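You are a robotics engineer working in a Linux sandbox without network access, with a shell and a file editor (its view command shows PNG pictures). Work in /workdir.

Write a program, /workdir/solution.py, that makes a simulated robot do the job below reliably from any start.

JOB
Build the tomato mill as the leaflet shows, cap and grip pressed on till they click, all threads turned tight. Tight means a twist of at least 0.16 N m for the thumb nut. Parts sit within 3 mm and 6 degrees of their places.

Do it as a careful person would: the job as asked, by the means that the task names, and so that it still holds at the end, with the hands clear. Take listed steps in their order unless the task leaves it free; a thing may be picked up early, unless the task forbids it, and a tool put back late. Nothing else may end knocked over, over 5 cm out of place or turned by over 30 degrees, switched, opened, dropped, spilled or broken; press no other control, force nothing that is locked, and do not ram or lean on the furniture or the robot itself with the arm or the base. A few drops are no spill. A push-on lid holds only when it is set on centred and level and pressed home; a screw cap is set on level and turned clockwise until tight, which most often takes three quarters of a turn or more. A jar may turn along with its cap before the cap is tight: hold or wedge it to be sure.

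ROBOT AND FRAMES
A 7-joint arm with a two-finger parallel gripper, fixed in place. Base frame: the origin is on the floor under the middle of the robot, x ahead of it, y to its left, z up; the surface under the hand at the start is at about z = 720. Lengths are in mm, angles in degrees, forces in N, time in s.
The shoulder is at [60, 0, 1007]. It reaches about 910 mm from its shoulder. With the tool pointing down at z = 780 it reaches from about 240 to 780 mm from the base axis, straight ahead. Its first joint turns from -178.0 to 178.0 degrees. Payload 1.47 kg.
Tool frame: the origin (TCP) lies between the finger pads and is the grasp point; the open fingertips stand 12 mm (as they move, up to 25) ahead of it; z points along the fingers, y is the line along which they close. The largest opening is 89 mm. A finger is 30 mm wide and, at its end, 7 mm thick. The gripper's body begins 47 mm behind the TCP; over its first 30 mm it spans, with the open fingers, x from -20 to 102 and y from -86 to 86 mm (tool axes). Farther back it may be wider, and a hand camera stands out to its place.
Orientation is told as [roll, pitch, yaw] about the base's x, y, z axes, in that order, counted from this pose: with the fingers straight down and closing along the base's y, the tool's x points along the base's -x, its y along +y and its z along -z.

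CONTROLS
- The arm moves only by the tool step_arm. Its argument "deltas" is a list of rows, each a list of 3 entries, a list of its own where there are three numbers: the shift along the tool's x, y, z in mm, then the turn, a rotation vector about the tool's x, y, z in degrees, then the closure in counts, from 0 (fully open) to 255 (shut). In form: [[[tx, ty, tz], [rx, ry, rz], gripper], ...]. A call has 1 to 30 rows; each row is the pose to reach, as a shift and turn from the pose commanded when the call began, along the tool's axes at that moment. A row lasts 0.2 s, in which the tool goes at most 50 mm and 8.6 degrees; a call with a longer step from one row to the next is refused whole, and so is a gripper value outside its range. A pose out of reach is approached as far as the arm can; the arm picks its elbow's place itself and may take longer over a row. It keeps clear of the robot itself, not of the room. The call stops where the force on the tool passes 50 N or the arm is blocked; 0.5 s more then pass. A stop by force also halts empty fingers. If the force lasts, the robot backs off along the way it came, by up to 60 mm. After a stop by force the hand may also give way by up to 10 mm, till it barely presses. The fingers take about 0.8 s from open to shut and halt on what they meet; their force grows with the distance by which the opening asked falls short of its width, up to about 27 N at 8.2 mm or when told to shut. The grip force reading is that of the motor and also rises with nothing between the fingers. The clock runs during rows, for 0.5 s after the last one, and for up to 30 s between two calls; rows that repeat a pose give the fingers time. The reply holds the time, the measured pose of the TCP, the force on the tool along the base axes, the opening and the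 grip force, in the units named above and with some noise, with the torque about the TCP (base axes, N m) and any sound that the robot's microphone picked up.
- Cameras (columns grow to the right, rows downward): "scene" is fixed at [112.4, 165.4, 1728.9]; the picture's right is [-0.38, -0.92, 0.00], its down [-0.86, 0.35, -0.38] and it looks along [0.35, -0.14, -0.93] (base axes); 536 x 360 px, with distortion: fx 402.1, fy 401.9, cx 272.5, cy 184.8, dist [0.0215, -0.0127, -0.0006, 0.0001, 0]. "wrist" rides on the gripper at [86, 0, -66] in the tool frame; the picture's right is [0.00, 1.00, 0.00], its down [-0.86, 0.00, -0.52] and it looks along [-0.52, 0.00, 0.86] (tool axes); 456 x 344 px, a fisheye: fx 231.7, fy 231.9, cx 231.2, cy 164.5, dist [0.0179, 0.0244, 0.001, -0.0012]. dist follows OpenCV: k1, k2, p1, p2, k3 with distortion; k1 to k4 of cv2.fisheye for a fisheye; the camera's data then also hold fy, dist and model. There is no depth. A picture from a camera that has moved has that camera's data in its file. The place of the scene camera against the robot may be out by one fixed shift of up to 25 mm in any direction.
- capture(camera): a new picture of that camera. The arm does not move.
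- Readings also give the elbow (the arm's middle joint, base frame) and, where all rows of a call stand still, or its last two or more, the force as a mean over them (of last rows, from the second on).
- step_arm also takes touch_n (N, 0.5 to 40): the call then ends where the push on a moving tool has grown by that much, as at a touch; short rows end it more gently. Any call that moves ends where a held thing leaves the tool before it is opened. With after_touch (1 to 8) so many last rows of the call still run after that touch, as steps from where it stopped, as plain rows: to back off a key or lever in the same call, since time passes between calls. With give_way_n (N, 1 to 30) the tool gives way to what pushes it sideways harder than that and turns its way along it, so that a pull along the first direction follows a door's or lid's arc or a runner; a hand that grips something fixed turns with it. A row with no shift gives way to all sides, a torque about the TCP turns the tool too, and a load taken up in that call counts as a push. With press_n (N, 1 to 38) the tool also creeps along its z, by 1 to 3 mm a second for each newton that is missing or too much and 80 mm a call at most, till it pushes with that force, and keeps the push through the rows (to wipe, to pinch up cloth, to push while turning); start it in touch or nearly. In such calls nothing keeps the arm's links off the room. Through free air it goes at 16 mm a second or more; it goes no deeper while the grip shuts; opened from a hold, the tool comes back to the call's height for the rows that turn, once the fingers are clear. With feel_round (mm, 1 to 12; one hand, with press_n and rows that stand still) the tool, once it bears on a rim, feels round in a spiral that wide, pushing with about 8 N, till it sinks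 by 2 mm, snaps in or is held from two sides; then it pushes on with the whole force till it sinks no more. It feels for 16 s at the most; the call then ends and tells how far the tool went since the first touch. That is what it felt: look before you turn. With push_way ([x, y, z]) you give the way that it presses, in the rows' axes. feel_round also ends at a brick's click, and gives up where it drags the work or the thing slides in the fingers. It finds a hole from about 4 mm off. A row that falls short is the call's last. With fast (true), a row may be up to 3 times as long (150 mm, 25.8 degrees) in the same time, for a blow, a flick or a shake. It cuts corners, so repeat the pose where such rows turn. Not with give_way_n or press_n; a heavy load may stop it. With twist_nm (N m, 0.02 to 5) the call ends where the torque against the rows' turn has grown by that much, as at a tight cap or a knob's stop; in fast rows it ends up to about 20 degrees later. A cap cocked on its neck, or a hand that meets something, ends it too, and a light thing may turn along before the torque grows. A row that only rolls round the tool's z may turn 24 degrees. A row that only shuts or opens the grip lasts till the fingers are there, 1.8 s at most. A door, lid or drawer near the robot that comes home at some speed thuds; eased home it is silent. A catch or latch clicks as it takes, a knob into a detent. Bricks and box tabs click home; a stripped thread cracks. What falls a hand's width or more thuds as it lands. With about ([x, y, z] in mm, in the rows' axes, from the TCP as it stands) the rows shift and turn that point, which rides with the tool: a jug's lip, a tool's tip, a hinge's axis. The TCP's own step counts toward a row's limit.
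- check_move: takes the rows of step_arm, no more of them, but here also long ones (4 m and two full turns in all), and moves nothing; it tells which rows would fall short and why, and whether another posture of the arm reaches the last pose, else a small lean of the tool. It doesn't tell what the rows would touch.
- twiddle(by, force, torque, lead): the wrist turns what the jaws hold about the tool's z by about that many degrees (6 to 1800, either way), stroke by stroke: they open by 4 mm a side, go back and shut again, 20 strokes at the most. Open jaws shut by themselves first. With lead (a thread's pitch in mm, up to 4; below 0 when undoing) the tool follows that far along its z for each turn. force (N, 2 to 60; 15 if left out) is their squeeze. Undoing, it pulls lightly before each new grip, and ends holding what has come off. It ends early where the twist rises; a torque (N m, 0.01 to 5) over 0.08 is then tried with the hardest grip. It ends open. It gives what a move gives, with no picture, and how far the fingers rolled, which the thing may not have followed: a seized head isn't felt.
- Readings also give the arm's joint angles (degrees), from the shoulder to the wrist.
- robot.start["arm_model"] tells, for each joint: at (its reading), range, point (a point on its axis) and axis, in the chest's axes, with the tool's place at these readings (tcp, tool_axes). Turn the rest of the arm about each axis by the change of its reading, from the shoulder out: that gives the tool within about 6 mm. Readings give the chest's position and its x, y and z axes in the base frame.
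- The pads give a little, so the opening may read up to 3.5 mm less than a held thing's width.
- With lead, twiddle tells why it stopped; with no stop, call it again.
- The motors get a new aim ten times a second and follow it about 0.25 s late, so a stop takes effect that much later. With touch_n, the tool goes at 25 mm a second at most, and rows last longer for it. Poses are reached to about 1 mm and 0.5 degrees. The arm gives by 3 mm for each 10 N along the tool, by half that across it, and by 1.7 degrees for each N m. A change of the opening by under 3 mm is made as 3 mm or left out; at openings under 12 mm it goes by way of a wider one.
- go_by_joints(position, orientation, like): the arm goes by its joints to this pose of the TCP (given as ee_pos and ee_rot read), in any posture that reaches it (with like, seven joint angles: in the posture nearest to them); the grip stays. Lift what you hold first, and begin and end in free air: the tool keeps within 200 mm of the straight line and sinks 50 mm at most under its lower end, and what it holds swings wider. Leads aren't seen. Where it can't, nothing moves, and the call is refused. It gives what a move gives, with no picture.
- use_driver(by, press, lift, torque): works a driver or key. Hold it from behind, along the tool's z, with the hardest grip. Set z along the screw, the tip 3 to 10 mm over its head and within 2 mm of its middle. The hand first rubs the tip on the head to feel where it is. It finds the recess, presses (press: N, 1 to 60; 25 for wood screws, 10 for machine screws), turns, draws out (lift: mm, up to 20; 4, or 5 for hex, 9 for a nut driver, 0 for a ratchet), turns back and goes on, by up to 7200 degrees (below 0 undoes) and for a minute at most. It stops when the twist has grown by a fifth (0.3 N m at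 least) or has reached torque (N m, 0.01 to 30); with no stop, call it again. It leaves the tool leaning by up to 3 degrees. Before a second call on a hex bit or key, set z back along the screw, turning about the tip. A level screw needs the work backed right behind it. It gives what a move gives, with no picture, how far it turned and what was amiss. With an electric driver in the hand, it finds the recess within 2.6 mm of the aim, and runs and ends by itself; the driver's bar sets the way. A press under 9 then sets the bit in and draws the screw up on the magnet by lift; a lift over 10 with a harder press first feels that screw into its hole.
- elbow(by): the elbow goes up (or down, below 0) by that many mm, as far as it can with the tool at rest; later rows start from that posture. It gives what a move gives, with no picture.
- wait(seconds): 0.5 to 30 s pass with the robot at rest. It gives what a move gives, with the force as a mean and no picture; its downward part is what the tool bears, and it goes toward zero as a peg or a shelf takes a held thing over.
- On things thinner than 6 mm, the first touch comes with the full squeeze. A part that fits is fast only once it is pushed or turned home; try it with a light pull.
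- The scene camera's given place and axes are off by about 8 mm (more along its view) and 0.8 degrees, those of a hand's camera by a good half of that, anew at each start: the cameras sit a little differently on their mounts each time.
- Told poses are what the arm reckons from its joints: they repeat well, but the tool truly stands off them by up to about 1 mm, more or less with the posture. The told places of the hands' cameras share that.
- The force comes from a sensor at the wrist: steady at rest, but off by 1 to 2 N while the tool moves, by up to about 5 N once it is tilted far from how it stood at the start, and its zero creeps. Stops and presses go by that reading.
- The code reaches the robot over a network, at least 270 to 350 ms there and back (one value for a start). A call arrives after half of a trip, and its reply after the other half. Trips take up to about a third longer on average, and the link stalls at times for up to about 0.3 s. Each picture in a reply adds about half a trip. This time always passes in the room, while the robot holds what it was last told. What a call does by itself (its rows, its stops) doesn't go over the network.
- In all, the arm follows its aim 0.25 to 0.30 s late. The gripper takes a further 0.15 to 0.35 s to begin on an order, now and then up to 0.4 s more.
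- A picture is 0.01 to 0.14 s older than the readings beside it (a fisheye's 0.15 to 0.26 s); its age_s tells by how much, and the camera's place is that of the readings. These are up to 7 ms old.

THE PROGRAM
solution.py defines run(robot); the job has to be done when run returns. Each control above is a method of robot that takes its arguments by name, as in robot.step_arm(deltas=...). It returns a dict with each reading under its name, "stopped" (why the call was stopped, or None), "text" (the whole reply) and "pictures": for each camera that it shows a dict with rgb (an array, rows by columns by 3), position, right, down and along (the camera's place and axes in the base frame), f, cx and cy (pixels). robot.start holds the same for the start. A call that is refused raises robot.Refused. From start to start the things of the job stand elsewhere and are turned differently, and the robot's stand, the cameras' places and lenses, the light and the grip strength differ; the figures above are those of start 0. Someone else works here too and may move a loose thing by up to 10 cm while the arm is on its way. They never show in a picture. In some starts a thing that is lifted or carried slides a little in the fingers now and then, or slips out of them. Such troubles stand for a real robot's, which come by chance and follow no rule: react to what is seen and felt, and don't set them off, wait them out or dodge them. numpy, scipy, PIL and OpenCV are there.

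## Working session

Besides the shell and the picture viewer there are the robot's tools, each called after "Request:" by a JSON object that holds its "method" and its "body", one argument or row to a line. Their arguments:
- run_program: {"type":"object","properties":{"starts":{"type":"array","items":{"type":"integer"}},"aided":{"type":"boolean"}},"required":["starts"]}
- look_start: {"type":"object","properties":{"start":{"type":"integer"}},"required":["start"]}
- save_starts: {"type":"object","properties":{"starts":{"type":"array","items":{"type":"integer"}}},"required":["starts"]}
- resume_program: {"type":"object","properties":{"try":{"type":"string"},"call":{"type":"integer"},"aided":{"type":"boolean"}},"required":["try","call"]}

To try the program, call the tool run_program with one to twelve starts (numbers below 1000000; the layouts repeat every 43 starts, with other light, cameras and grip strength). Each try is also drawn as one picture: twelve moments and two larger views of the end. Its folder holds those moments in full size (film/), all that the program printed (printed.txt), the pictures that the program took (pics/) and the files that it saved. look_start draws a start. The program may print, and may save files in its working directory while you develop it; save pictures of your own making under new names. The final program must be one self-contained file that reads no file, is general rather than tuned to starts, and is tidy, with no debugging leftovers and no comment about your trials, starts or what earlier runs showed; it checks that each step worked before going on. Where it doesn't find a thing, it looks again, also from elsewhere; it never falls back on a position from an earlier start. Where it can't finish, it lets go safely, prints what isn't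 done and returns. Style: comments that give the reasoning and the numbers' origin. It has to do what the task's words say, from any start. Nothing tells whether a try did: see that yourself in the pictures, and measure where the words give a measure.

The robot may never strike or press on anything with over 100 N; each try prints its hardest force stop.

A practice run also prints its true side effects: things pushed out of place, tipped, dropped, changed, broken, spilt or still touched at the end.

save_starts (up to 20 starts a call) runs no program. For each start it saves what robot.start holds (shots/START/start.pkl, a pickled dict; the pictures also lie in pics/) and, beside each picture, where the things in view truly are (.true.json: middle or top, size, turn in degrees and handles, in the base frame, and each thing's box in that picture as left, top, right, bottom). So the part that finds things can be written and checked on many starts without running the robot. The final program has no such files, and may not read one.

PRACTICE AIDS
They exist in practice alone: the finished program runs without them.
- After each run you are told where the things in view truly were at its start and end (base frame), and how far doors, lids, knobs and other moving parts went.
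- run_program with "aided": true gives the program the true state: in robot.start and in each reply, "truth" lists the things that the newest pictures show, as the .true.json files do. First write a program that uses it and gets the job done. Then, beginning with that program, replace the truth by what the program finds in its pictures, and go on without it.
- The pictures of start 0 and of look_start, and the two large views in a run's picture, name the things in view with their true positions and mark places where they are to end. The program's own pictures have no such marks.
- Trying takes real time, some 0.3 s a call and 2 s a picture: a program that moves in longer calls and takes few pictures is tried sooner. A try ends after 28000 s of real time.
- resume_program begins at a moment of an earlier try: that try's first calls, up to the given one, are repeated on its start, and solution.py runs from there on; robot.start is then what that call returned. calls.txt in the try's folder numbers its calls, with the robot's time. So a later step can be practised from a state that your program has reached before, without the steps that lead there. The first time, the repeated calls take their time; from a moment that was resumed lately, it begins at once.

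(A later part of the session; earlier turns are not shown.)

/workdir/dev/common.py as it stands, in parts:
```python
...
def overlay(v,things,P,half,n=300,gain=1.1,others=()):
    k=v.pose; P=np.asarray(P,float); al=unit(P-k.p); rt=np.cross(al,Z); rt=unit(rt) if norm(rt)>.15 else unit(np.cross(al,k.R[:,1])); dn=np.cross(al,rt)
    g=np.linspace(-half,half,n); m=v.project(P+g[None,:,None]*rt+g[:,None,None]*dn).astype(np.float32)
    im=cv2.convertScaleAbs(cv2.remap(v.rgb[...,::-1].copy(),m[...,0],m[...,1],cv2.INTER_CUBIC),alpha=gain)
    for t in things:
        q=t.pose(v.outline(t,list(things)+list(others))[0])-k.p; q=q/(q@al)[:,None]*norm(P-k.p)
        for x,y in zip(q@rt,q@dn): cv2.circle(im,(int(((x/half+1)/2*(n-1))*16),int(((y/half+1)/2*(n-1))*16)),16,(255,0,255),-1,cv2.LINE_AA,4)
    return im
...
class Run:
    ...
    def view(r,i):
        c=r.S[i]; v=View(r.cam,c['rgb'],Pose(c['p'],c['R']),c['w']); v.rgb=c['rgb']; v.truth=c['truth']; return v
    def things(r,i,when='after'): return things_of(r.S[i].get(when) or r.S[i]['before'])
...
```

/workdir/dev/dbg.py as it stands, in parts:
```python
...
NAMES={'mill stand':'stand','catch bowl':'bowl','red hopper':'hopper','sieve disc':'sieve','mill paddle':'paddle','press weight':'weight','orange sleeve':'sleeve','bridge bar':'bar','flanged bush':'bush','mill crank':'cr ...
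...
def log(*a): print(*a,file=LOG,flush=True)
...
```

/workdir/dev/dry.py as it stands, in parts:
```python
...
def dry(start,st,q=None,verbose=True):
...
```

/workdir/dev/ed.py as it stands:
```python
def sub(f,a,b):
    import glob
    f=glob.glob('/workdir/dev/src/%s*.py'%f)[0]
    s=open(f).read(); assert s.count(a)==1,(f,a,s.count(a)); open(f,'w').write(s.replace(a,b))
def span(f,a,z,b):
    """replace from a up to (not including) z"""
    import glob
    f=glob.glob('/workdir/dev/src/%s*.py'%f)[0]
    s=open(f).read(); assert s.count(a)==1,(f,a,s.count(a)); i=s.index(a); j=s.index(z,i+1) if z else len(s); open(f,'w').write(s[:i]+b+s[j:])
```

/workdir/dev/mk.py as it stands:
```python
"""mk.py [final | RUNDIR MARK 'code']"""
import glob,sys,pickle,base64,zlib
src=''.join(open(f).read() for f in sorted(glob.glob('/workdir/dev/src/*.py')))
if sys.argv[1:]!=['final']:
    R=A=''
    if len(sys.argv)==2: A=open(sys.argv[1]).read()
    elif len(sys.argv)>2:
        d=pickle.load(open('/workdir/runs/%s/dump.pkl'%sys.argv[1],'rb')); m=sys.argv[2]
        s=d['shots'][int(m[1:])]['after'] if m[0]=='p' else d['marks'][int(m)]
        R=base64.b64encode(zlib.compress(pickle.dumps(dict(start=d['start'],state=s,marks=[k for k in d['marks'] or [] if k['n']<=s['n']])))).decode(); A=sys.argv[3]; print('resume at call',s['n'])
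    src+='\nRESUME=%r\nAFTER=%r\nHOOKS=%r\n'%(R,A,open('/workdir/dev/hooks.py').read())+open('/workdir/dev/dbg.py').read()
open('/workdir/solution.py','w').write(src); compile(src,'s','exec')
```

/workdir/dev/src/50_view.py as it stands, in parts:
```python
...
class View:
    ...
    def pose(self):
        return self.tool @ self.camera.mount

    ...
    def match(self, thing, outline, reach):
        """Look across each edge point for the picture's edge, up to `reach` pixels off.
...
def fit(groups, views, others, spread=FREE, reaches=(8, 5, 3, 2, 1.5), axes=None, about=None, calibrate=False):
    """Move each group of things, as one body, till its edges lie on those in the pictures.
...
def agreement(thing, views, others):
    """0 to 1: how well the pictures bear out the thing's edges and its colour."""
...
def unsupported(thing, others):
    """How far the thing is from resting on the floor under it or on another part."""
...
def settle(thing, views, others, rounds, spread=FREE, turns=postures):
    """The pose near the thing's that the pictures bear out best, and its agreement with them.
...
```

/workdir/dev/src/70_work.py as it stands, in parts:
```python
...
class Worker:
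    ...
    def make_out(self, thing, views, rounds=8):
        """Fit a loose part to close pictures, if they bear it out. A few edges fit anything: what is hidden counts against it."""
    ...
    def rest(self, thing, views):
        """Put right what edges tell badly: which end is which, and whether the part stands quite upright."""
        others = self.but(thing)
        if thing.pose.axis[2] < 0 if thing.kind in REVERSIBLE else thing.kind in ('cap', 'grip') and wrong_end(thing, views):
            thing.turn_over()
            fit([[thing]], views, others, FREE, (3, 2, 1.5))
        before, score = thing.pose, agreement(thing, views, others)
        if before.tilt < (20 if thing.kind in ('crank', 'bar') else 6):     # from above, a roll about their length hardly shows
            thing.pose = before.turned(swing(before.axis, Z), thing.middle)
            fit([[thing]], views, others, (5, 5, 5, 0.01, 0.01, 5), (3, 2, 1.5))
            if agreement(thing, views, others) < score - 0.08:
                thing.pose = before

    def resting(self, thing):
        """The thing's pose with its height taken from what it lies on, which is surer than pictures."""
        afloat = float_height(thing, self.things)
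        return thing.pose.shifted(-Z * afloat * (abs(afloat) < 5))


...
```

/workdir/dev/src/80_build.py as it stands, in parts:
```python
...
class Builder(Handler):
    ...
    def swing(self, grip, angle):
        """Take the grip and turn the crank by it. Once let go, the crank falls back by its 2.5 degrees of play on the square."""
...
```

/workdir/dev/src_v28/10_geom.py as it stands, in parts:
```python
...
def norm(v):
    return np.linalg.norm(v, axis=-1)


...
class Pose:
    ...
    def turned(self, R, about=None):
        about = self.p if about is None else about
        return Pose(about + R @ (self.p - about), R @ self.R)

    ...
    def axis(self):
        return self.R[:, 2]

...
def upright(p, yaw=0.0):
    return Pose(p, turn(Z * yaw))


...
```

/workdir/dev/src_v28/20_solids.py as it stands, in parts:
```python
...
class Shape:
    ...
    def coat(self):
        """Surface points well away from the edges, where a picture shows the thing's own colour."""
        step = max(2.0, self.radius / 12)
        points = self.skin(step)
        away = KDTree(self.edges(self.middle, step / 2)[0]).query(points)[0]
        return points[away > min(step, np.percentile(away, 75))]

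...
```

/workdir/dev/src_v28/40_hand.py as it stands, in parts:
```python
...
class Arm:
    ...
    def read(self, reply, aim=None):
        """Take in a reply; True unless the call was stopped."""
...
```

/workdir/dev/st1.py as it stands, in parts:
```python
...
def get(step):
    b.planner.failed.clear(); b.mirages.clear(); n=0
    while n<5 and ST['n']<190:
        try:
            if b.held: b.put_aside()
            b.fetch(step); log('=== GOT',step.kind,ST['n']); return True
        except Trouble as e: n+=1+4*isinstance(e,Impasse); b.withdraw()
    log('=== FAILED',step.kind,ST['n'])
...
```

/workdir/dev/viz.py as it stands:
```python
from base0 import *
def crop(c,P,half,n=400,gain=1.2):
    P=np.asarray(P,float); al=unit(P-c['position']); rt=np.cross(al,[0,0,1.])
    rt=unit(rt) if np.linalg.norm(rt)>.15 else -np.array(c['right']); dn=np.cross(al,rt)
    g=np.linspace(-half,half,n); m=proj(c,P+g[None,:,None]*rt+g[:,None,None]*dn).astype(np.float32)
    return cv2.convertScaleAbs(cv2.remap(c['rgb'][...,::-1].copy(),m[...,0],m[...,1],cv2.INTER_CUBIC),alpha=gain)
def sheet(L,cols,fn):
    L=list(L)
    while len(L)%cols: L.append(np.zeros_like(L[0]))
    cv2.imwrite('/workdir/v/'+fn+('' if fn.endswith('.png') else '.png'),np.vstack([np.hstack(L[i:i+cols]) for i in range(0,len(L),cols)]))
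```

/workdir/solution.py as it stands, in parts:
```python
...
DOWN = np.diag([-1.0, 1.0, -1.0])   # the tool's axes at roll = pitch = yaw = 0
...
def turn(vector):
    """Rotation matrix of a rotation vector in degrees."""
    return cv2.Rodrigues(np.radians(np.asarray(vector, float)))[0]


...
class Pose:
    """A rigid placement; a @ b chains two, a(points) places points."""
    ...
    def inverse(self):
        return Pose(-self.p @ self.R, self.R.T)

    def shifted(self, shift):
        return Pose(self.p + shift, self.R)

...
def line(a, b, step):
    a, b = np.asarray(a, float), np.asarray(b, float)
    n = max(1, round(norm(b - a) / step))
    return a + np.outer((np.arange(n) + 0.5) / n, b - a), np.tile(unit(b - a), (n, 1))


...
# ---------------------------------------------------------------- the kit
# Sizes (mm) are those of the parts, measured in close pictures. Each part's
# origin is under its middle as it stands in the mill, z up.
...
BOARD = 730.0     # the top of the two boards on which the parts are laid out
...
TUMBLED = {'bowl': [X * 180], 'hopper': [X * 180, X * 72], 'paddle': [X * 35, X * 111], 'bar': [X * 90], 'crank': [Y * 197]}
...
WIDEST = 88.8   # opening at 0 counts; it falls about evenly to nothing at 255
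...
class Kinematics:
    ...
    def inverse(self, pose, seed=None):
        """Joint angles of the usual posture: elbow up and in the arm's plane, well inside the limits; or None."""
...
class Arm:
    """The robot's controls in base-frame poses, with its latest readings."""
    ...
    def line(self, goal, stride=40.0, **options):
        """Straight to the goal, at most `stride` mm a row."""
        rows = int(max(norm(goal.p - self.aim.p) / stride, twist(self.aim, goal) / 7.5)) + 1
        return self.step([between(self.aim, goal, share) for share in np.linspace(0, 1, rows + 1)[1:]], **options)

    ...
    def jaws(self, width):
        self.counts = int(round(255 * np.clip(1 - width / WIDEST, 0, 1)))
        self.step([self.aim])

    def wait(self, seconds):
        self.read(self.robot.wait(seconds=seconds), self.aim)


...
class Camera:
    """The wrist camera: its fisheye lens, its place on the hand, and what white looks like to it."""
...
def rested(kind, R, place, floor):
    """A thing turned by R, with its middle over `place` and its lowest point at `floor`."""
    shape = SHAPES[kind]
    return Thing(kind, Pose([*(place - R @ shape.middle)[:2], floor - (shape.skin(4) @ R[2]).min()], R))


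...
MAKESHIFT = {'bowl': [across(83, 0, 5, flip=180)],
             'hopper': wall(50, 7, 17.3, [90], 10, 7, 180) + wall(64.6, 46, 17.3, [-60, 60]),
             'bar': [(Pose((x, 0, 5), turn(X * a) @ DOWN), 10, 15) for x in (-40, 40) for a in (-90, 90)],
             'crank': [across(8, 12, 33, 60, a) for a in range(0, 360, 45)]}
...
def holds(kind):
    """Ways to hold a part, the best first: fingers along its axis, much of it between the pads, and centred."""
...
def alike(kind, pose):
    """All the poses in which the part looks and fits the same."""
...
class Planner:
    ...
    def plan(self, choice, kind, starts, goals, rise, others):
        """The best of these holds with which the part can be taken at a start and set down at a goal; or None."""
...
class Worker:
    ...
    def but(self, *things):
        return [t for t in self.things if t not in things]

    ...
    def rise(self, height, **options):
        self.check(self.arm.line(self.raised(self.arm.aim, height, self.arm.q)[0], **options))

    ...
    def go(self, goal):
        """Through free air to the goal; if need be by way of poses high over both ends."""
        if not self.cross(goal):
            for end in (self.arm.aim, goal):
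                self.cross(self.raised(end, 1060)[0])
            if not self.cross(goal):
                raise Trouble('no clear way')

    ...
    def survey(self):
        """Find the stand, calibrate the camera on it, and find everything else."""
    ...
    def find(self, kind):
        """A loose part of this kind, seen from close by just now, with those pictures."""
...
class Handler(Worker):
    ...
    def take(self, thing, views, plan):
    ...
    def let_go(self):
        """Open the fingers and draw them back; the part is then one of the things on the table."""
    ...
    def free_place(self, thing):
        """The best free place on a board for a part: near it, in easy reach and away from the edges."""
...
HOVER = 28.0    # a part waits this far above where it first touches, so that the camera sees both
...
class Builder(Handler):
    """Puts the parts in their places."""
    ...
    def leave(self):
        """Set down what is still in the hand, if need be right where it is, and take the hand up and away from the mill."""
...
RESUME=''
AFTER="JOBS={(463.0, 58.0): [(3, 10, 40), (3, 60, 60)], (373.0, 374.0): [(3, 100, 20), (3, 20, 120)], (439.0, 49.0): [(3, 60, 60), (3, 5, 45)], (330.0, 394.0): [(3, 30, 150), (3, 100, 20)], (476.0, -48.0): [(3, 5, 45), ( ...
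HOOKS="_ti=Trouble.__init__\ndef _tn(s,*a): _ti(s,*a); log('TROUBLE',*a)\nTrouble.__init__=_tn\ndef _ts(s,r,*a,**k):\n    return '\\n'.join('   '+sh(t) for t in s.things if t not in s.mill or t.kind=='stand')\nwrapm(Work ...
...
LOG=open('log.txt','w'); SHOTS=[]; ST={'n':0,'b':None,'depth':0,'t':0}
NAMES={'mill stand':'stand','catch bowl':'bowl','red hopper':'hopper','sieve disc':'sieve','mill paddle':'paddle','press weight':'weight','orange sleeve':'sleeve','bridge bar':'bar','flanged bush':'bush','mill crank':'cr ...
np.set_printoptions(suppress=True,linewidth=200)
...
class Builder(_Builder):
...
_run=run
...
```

```bash
cd /workdir/dev; grep -n '^locate crank' ../runs/02[4-9]*/log.txt ../runs/030*/log.txt | grep -v 'NOT THERE' | cut -c9-150; cat > t2.py <<'EOF'
from common import *
r=Run('027_start36'); V=[r.view(86),r.view(87)]; T=r.things(87,'before'); th=[t for t in T if t.kind=='crank'][0]; O=[t for t in T if t is not th]
old=[t for t in r.things(87) if t.kind=='crank'][0]
b,s=settle(th,V,O,8); print(th.middle,th.pose.tilt,agreement(old,V,O),s,unsupported(old,O),unsupported(b,O),th.shape.coat.mean(0))
sheet([overlay(v,x,old.middle,60,330) for v in V for x in ([],[th],[old],[b])],4,'a')
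EOF
OMP_NUM_THREADS=1 python t2.py
```

```text
024_start13/log.txt:514:locate crank [558.4 267.4 739.1] tilt 0.0 yaw -135.4 err [0.4 0.4 2.1] true tilt 0 yaw -136 sc [0.46 0.60] (2.5s)
024_start13/log.txt:531:locate crank [562.3 267.4 741.2] tilt 53.3 yaw -129.7 err [8.3 -5.6 4.2] true tilt 0 yaw -128 sc [0.33 0.38] (5.2s)
024_start22/log.txt:512:locate crank [448.4 227.1 748.1] tilt 0.0 yaw -10.9 err [0.4 0.1 1.1] true tilt 0 yaw -11 sc [0.64 0.51] (2.9s)
024_start33/log.txt:752:locate crank [437.6 191.7 749.2] tilt 0.0 yaw -45.1 err [-0.4 -0.3 2.2] true tilt 0 yaw -45 sc [0.46 0.59] (3.1s)
024_start4/log.txt:539:locate crank [395.1 -203.9 747.7] tilt 0.0 yaw 163.2 err [0.1 0.1 0.7] true tilt 0 yaw 163 sc [0.53 0.43] (4.3s)
024_start5/log.txt:488:locate crank [397.6 -279.7 747.7] tilt 0.0 yaw 120.7 err [-0.4 -0.7 0.7] true tilt 0 yaw 121 sc [0.55 0.49] (3.4s)
027_start10/log.txt:500:locate crank [632.0 273.8 747.4] tilt 0.0 yaw 134.9 err [0.0 -0.2 0.4] true tilt 0 yaw 135 sc [0.52 0.64] (2.4s)
027_start11/log.txt:550:locate crank [501.9 97.2 749.7] tilt 0.0 yaw -41.4 err [0.9 -0.8 2.7] true tilt 0 yaw -41 sc [0.56 0.69] (2.6s)
027_start12/log.txt:595:locate crank [490.3 104.5 747.9] tilt 0.0 yaw -45.0 err [0.3 0.5 0.9] true tilt 0 yaw -45 sc [0.72 0.57] (5.1s)
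027_start12/log.txt:629:locate crank [483.7 110.1 747.8] tilt 0.0 yaw -40.8 err [0.7 0.1 0.8] true tilt 0 yaw -41 sc [0.66 0.57] (5.4s)
027_start14/log.txt:664:locate crank [462.7 245.0 747.7] tilt 0.0 yaw -47.3 err [-0.3 0.0 0.7] true tilt 0 yaw -47 sc [0.70 0.50] (6.2s)
027_start36/log.txt:477:locate crank [352.2 85.5 728.2] tilt 93.2 yaw -59.9 err [-0.8 -0.5 -0.8] true tilt 90 yaw -57 sc [0.55 0.24] (2.9s)
027_start36/log.txt:513:locate crank [580.4 202.0 749.0] tilt 42.2 yaw -154.2 err [-2.6 7.0 2.0] true tilt 0 yaw -155 sc [0.48 0.46] (2.5s)
027_start39/log.txt:589:locate crank [585.2 94.3 748.2] tilt 0.0 yaw 120.2 err [1.2 -0.7 1.2] true tilt 0 yaw 120 sc [0.55 0.60] (2.8s)
027_start5/log.txt:489:locate crank [398.0 -279.8 747.6] tilt 0.0 yaw 120.6 err [0.0 -0.8 0.6] true tilt 0 yaw 121 sc [0.56 0.47] (2.7s)
027_start7/log.txt:543:locate crank [371.4 -276.4 748.1] tilt 0.0 yaw -93.3 err [-0.6 0.6 1.1] true tilt 0 yaw -93 sc [0.72 0.61] (2.6s)
027_start9/log.txt:721:locate crank [403.7 226.9 747.5] tilt 0.0 yaw -43.1 err [-0.3 0.9 0.5] true tilt 0 yaw -43 sc [0.53 0.69] (2.7s)
028_start0/log.txt:504:locate crank [567.9 -281.1 748.0] tilt 0.0 yaw -13.4 err [-0.1 -0.1 1.0] true tilt 0 yaw -13 sc [0.55 0.56] (3.0s)
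028_start15/log.txt:573:locate crank [403.9 -294.9 747.6] tilt 0.0 yaw 10.1 err [-0.1 0.1 0.6] true tilt 0 yaw 10 sc [0.73 0.58] (2.6s)
028_start17/log.txt:470:locate crank [395.2 -323.9 747.6] tilt 0.0 yaw -90.0 err [0.2 0.1 0.6] true tilt 0 yaw -90 sc [0.64 0.54] (5.5s)
028_start18/log.txt:508:locate crank [330.7 259.1 747.0] tilt 14.9 yaw -16.6 err [-0.3 0.1 1.0] true tilt 14 yaw -16 sc [0.63 0.60] (5.3s)
028_start19/log.txt:593:locate crank [405.1 -189.9 747.9] tilt 0.0 yaw 175.5 err [0.1 0.1 0.9] true tilt 0 yaw 175 sc [0.60 0.51] (2.7s)
028_start2/log.txt:468:locate crank [366.7 -241.2 747.7] tilt 0.0 yaw 72.3 err [-0.3 -0.2 0.7] true tilt 0 yaw 72 sc [0.69 0.53] (2.5s)
028_start3/log.txt:570:locate crank [477.1 -190.2 748.5] tilt 0.0 yaw -87.9 err [0.1 -0.2 1.5] true tilt 0 yaw -88 sc [0.75 0.56] (7.0s)
028_start39/log.txt:684:locate crank [585.8 92.1 745.2] tilt 0.0 yaw 120.1 err [1.8 -2.9 -1.8] true tilt 0 yaw 120 sc [0.67 0.48] (4.1s)
028_start6/log.txt:534:locate crank [373.0 -289.2 747.9] tilt 0.0 yaw -88.8 err [-0.0 -0.2 0.9] true tilt 0 yaw -89 sc [0.73 0.58] (4.8s)
028_start8/log.txt:483:locate crank [358.4 296.2 738.0] tilt 0.0 yaw -131.4 err [0.4 1.2 1.0] true tilt 0 yaw -132 sc [0.56 0.60] (5.3s)
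028_start8/log.txt:521:locate crank [358.0 295.5 738.1] tilt 0.0 yaw -131.5 err [0.0 0.5 1.1] true tilt 0 yaw -132 sc [0.59 0.63] (3.0s)
028_start8/log.txt:682:locate crank [358.4 294.9 738.2] tilt 0.0 yaw -131.6 err [0.4 -0.1 1.2] true tilt 0 yaw -132 sc [0.60 0.61] (3.9s)
028_start8/log.txt:850:locate crank [358.2 295.6 738.1] tilt 0.0 yaw -131.5 err [0.2 0.6 1.1] true tilt 0 yaw -132 sc [0.60 0.64] (4.3s)
028_start8/log.txt:961:locate crank [157.2 495.2 729.9] tilt 88.1 yaw 39.3 err [-200.8 200.2 -7.1] true tilt 0 yaw -132 sc [0.22 0.38] (23.0s)
028_start8/log.txt:1116:locate crank [358.3 295.1 737.9] tilt 0.0 yaw -131.2 err [0.3 0.1 0.9] true tilt 0 yaw -132 sc [0.61 0.64] (4.1s)
028_start8/log.txt:1265:locate crank [358.0 295.0 738.3] tilt 0.0 yaw -131.5 err [-0.0 -0.0 1.3] true tilt 0 yaw -132 sc [0.63 0.62] (3.6s)
028_start8/log.txt:1410:locate crank [358.6 296.1 737.2] tilt 0.0 yaw -131.3 err [0.6 1.1 0.2] true tilt 0 yaw -132 sc [0.61 0.66] (3.9s)
028_start8/log.txt:1566:locate crank [358.9 297.4 736.6] tilt 0.0 yaw -131.6 err [0.9 2.4 -0.4] true tilt 0 yaw -132 sc [0.59 0.59] (4.8s)
029_start16/log.txt:622:locate crank [553.1 124.1 747.8] tilt 0.0 yaw 128.6 err [-0.9 0.1 0.8] true tilt 0 yaw 128 sc [0.55 0.66] (3.3s)
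030_start29/log.txt:43:locate crank [396.6 -268.8 747.4] tilt 0.0 yaw -92.1 err [0.6 0.2 0.4] true tilt 0 yaw -92 sc [0.74 0.62] (5.6s)
030_start29/log.txt:107:locate crank [372.3 -323.1 748.1] tilt 0.0 yaw 31.0 err [0.3 -1.1 1.1] true tilt 0 yaw 31 sc [0.69 0.49] (9.4s)
030_start29/log.txt:129:locate crank [431.1 -287.1 747.9] tilt 0.0 yaw -40.5 err [0.1 -0.1 0.9] true tilt 0 yaw -40 sc [0.57 0.56] (9.4s)
030_start29/log.txt:189:locate crank [418.0 -287.5 738.7] tilt 96.4 yaw -157.7 err [1.0 0.5 -0.3] true tilt 90 yaw -161 sc [0.60 0.39] (10.1s)
030_start29/log.txt:223:locate crank [426.6 -285.3 748.1] tilt 0.0 yaw -122.6 err [0.6 -0.3 1.1] true tilt 0 yaw -123 sc [0.52 0.59] (12.3s)
[350.89427932  84.6773893  731.74896605] 78.17608999352922 0.42825314186368074 0.44245066680576506 1.0698056009565562 0.5544277251792664 [28.76211829 -0.72006279  4.99559628]
```

View /workdir/v/a.png

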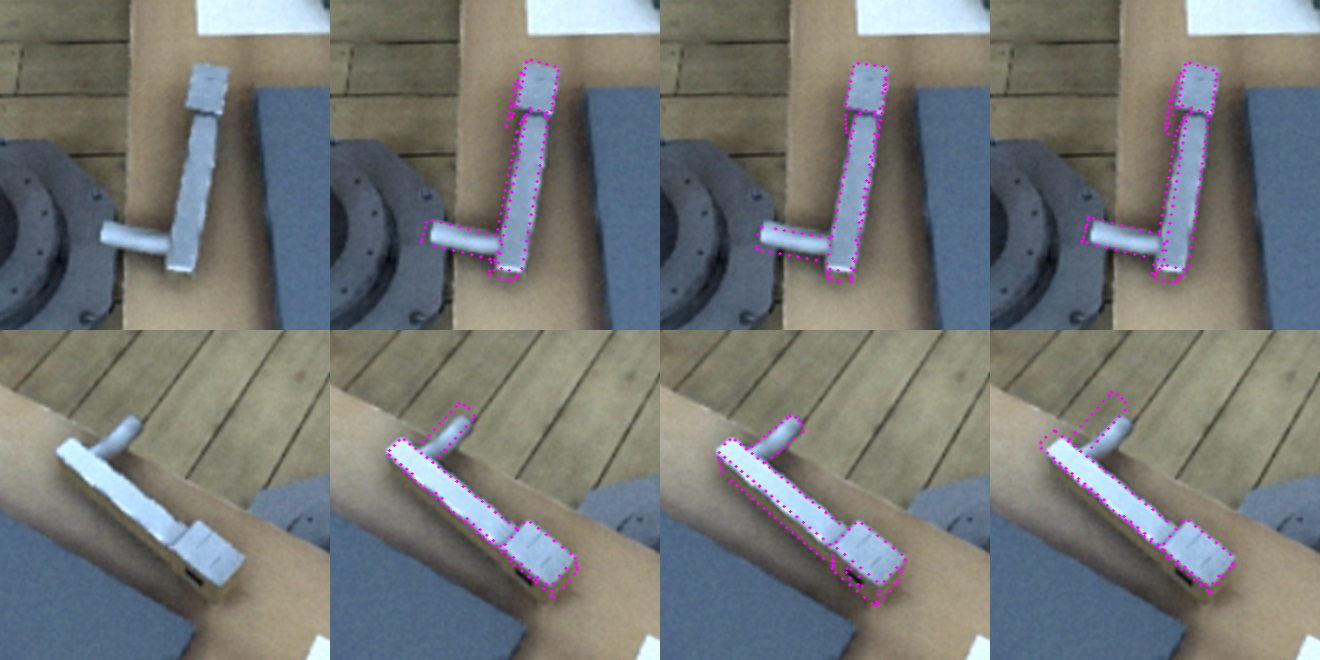

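```bash
cd /workdir/dev; cat > x.py <<'EOF'
from ed import *
span('70','''        before, score = thing.pose, agreement(thing, views, others)''','''    def resting(''','''        before, score, flat = thing.pose, agreement(thing, views, others), thing.kind in ('crank', 'bar')
        up = max([before.axis] + [before.R[:, 1], -before.R[:, 1]] * flat, key=lambda axis: axis[2])
        if flat or before.tilt < 6:     # from above, a roll of crank or bar about their length hardly shows
            thing.pose = before.turned(swing(up, Z), thing.middle)
            thing.pose = self.resting(thing)
            fit([[thing]], views, others, (5, 5, 5, 0.01, 0.01, 5), (5, 3, 2, 1.5))
            if agreement(thing, views, others) < score - 0.08:
                thing.pose = before

''')
sub('70',"and whether the part stands quite upright.","and whether the part stands or lies quite level.")
EOF
python x.py; cat > t7.py <<'EOF'
from dry import *
import re
def truth(V,kind,p):
    tr=[x for v in V for x in v.truth or [] if NAMES.get(x['name'])==kind]
    return min(tr,key=lambda x:norm(x['centre']-p)) if tr else None
kinds=sys.argv[1].split(',')
for name in sys.argv[2:]:
    try: r=Run(name)
    except Exception: continue
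    pic=None; n=0
    for l in open('/workdir/runs/%s/log.txt'%name).read().split('\n'):
        m=re.search(r'picture (\d+)',l)
        if m: pic=int(m.group(1))
        m=re.match(r'locate (\w+) \[(.*?)\] tilt (\S+) .*err \[(.*?)\] true tilt (\d+).* sc',l)
        if not m or m.group(1) not in kinds or (n:=n+1)>3*len(kinds): continue
        kind=m.group(1); p=np.array(m.group(2).split(),float); old=(np.array(m.group(4).split(),float),float(m.group(3)))
        V=[r.view(pic-1),r.view(pic)]; b=dry(r.d['start'],r.S[pic]['before']); th=min([t for t in b.things if t.kind==kind],key=lambda t:norm(t.middle-p)); tr=truth(V,kind,p)
        t=time.time(); ok=b.make_out(th,V); e=th.middle-tr['centre']
        print(name,pic,kind,'old',old[0],old[1],'new',e.round(1),round(th.pose.tilt),'true',tr['tilt'],ok,'sc %.2f'%agreement(th,V,b.things),'%.0fs'%(time.time()-t),'<<<<' if norm(e)>3 or min(abs(th.pose.tilt-tr['tilt']),abs(180-th.pose.tilt-tr['tilt']))>4 else '',flush=True)
EOF
export OMP_NUM_THREADS=1; cd ../runs; A=$(ls -d 024_start13 027_*); B=$(ls -d 028_* 029_* 030_start29); cd ../dev; timeout 560 python t7.py crank,bar $A > o1.txt 2>&1 & timeout 560 python t7.py crank,bar $B > o2.txt 2>&1; wait; cat o1.txt o2.txt | wc -l;  cat o1.txt o2.txt | grep '<<<\|False\|Error\|true [1-9]'
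```

```text
60
024_start13 99 crank old [ 8.3 -5.6  4.2] 53.3 new [0.6 0.7 3.2] 0 true 0 True sc 0.55 5s <<<<
027_start36 59 bar old [-0.6  0.2 -0.1] 17.2 new [-0.6  0.2 -0.1] 17 true 18 True sc 0.75 1s 
027_start36 87 crank old [-0.8 -0.5 -0.8] 93.2 new [-0.3 -0.6  0.5] 90 true 90 True sc 0.36 4s 
027_start8 58 bar old [ 0.5 -0.4 -0. ] 16.4 new [ 0.5 -0.4 -0. ] 16 true 17 True sc 0.78 1s 
027_start9 58 bar old [ 1.1 -0.1 -0.4] 20.9 new [ 1.1 -0.1 -0.4] 21 true 21 True sc 0.87 1s 
027_start9 137 bar old [0.9 0.9 0.3] 4.0 new [0.9 0.9 0.3] 4 true 4 True sc 0.81 1s 
028_start0 63 bar old [0.8 0.1 0.8] 12.2 new [0.8 0.1 0.8] 12 true 13 True sc 0.77 1s 
028_start18 96 crank old [-0.3  0.1  1. ] 14.9 new [-0.3  0.1  0.9] 15 true 14 True sc 0.63 2s 
028_start39 58 bar old [ 0.8 -0.9 -0.3] 4.9 new [ 0.8 -0.9 -0.3] 5 true 0 True sc 0.84 1s <<<<
028_start39 114 crank old [ 1.8 -2.9 -1.8] 0.0 new [ 1.6 -2.4 -1.3] 0 true 0 True sc 0.57 3s <<<<
028_start8 58 bar old [-0.7 -0.5 -0.5] 16.8 new [-0.7 -0.5 -0.5] 17 true 17 True sc 0.78 1s 
028_start8 211 crank old [-200.8  200.2   -7.1] 88.1 new [-191.8  209.5   -8.1] 90 true 0 True sc 0.32 7s <<<<
030_start29 29 crank old [ 1.   0.5 -0.3] 96.4 new [ 1.5 -0.3  0.8] 90 true 90 True sc 0.48 3s 
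```

```bash
cd /workdir/dev; cat > st2.py <<'EOF'
STAGE={(485,0):[('hopper',80,10),('hopper',175,6)],(383,447):[('hopper',80,10),('hopper',175,6)]}
true=[t['centre'] for t in spy.start['truth'] if t['name']=='mill stand']
job=[j for k,j in STAGE.items() if true and norm(np.array(true[0][:2])-k)<3]
if job:
    b=Builder(spy); b.survey()
    try:
      for kind,tilt,height in job[0]:
        thing,views=b.find(kind); place=b.free_place(thing); plan=None
        for tl in range(tilt,tilt-41,-10):
            goals=[rested(kind,turn(Z*yaw)@turn(X*tl*s),place,BOARD+height).pose for yaw in range(0,360,30) for s in (1,-1)]
            choice=[h for h in holds(kind) if h.width==10] if tilt>90 else holds(kind)
            if plan:=b.planner.plan(choice,kind,alike(kind,b.resting(thing)),goals,HOVER,b.but(thing)): break
        b.take(thing,views,plan); tool=plan.goal@b.in_hand.inverse(); b.go(tool.shifted(Z*HOVER)); b.arm.line(tool,5); b.let_go(); log('=== DROPPED',kind,tl,height,ST['n']); b.rise(1000)
    except Exception: log(traceback.format_exc()); b.leave()
    b.arm.jaws(WIDEST); ST['marks']=[]
    _init=Arm.__init__
    def init(s,r): _init(s,r); s.wait(0.5)
    Arm.__init__=init
    _cam=Camera.__init__; m0=Camera(spy.start['pictures']['wrist'],Pose(spy.start['ee_pos'],Rotation.from_euler('xyz',spy.start['ee_rot'],degrees=True).as_matrix()@DOWN)).mount
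    def cam(s,p,t): _cam(s,p,t); s.mount=m0
    Camera.__init__=cam
_run(spy)
EOF
python mk.py st2.py; grep -c "^AFTER=.STAGE" ../solution.py
```

```text
1
```

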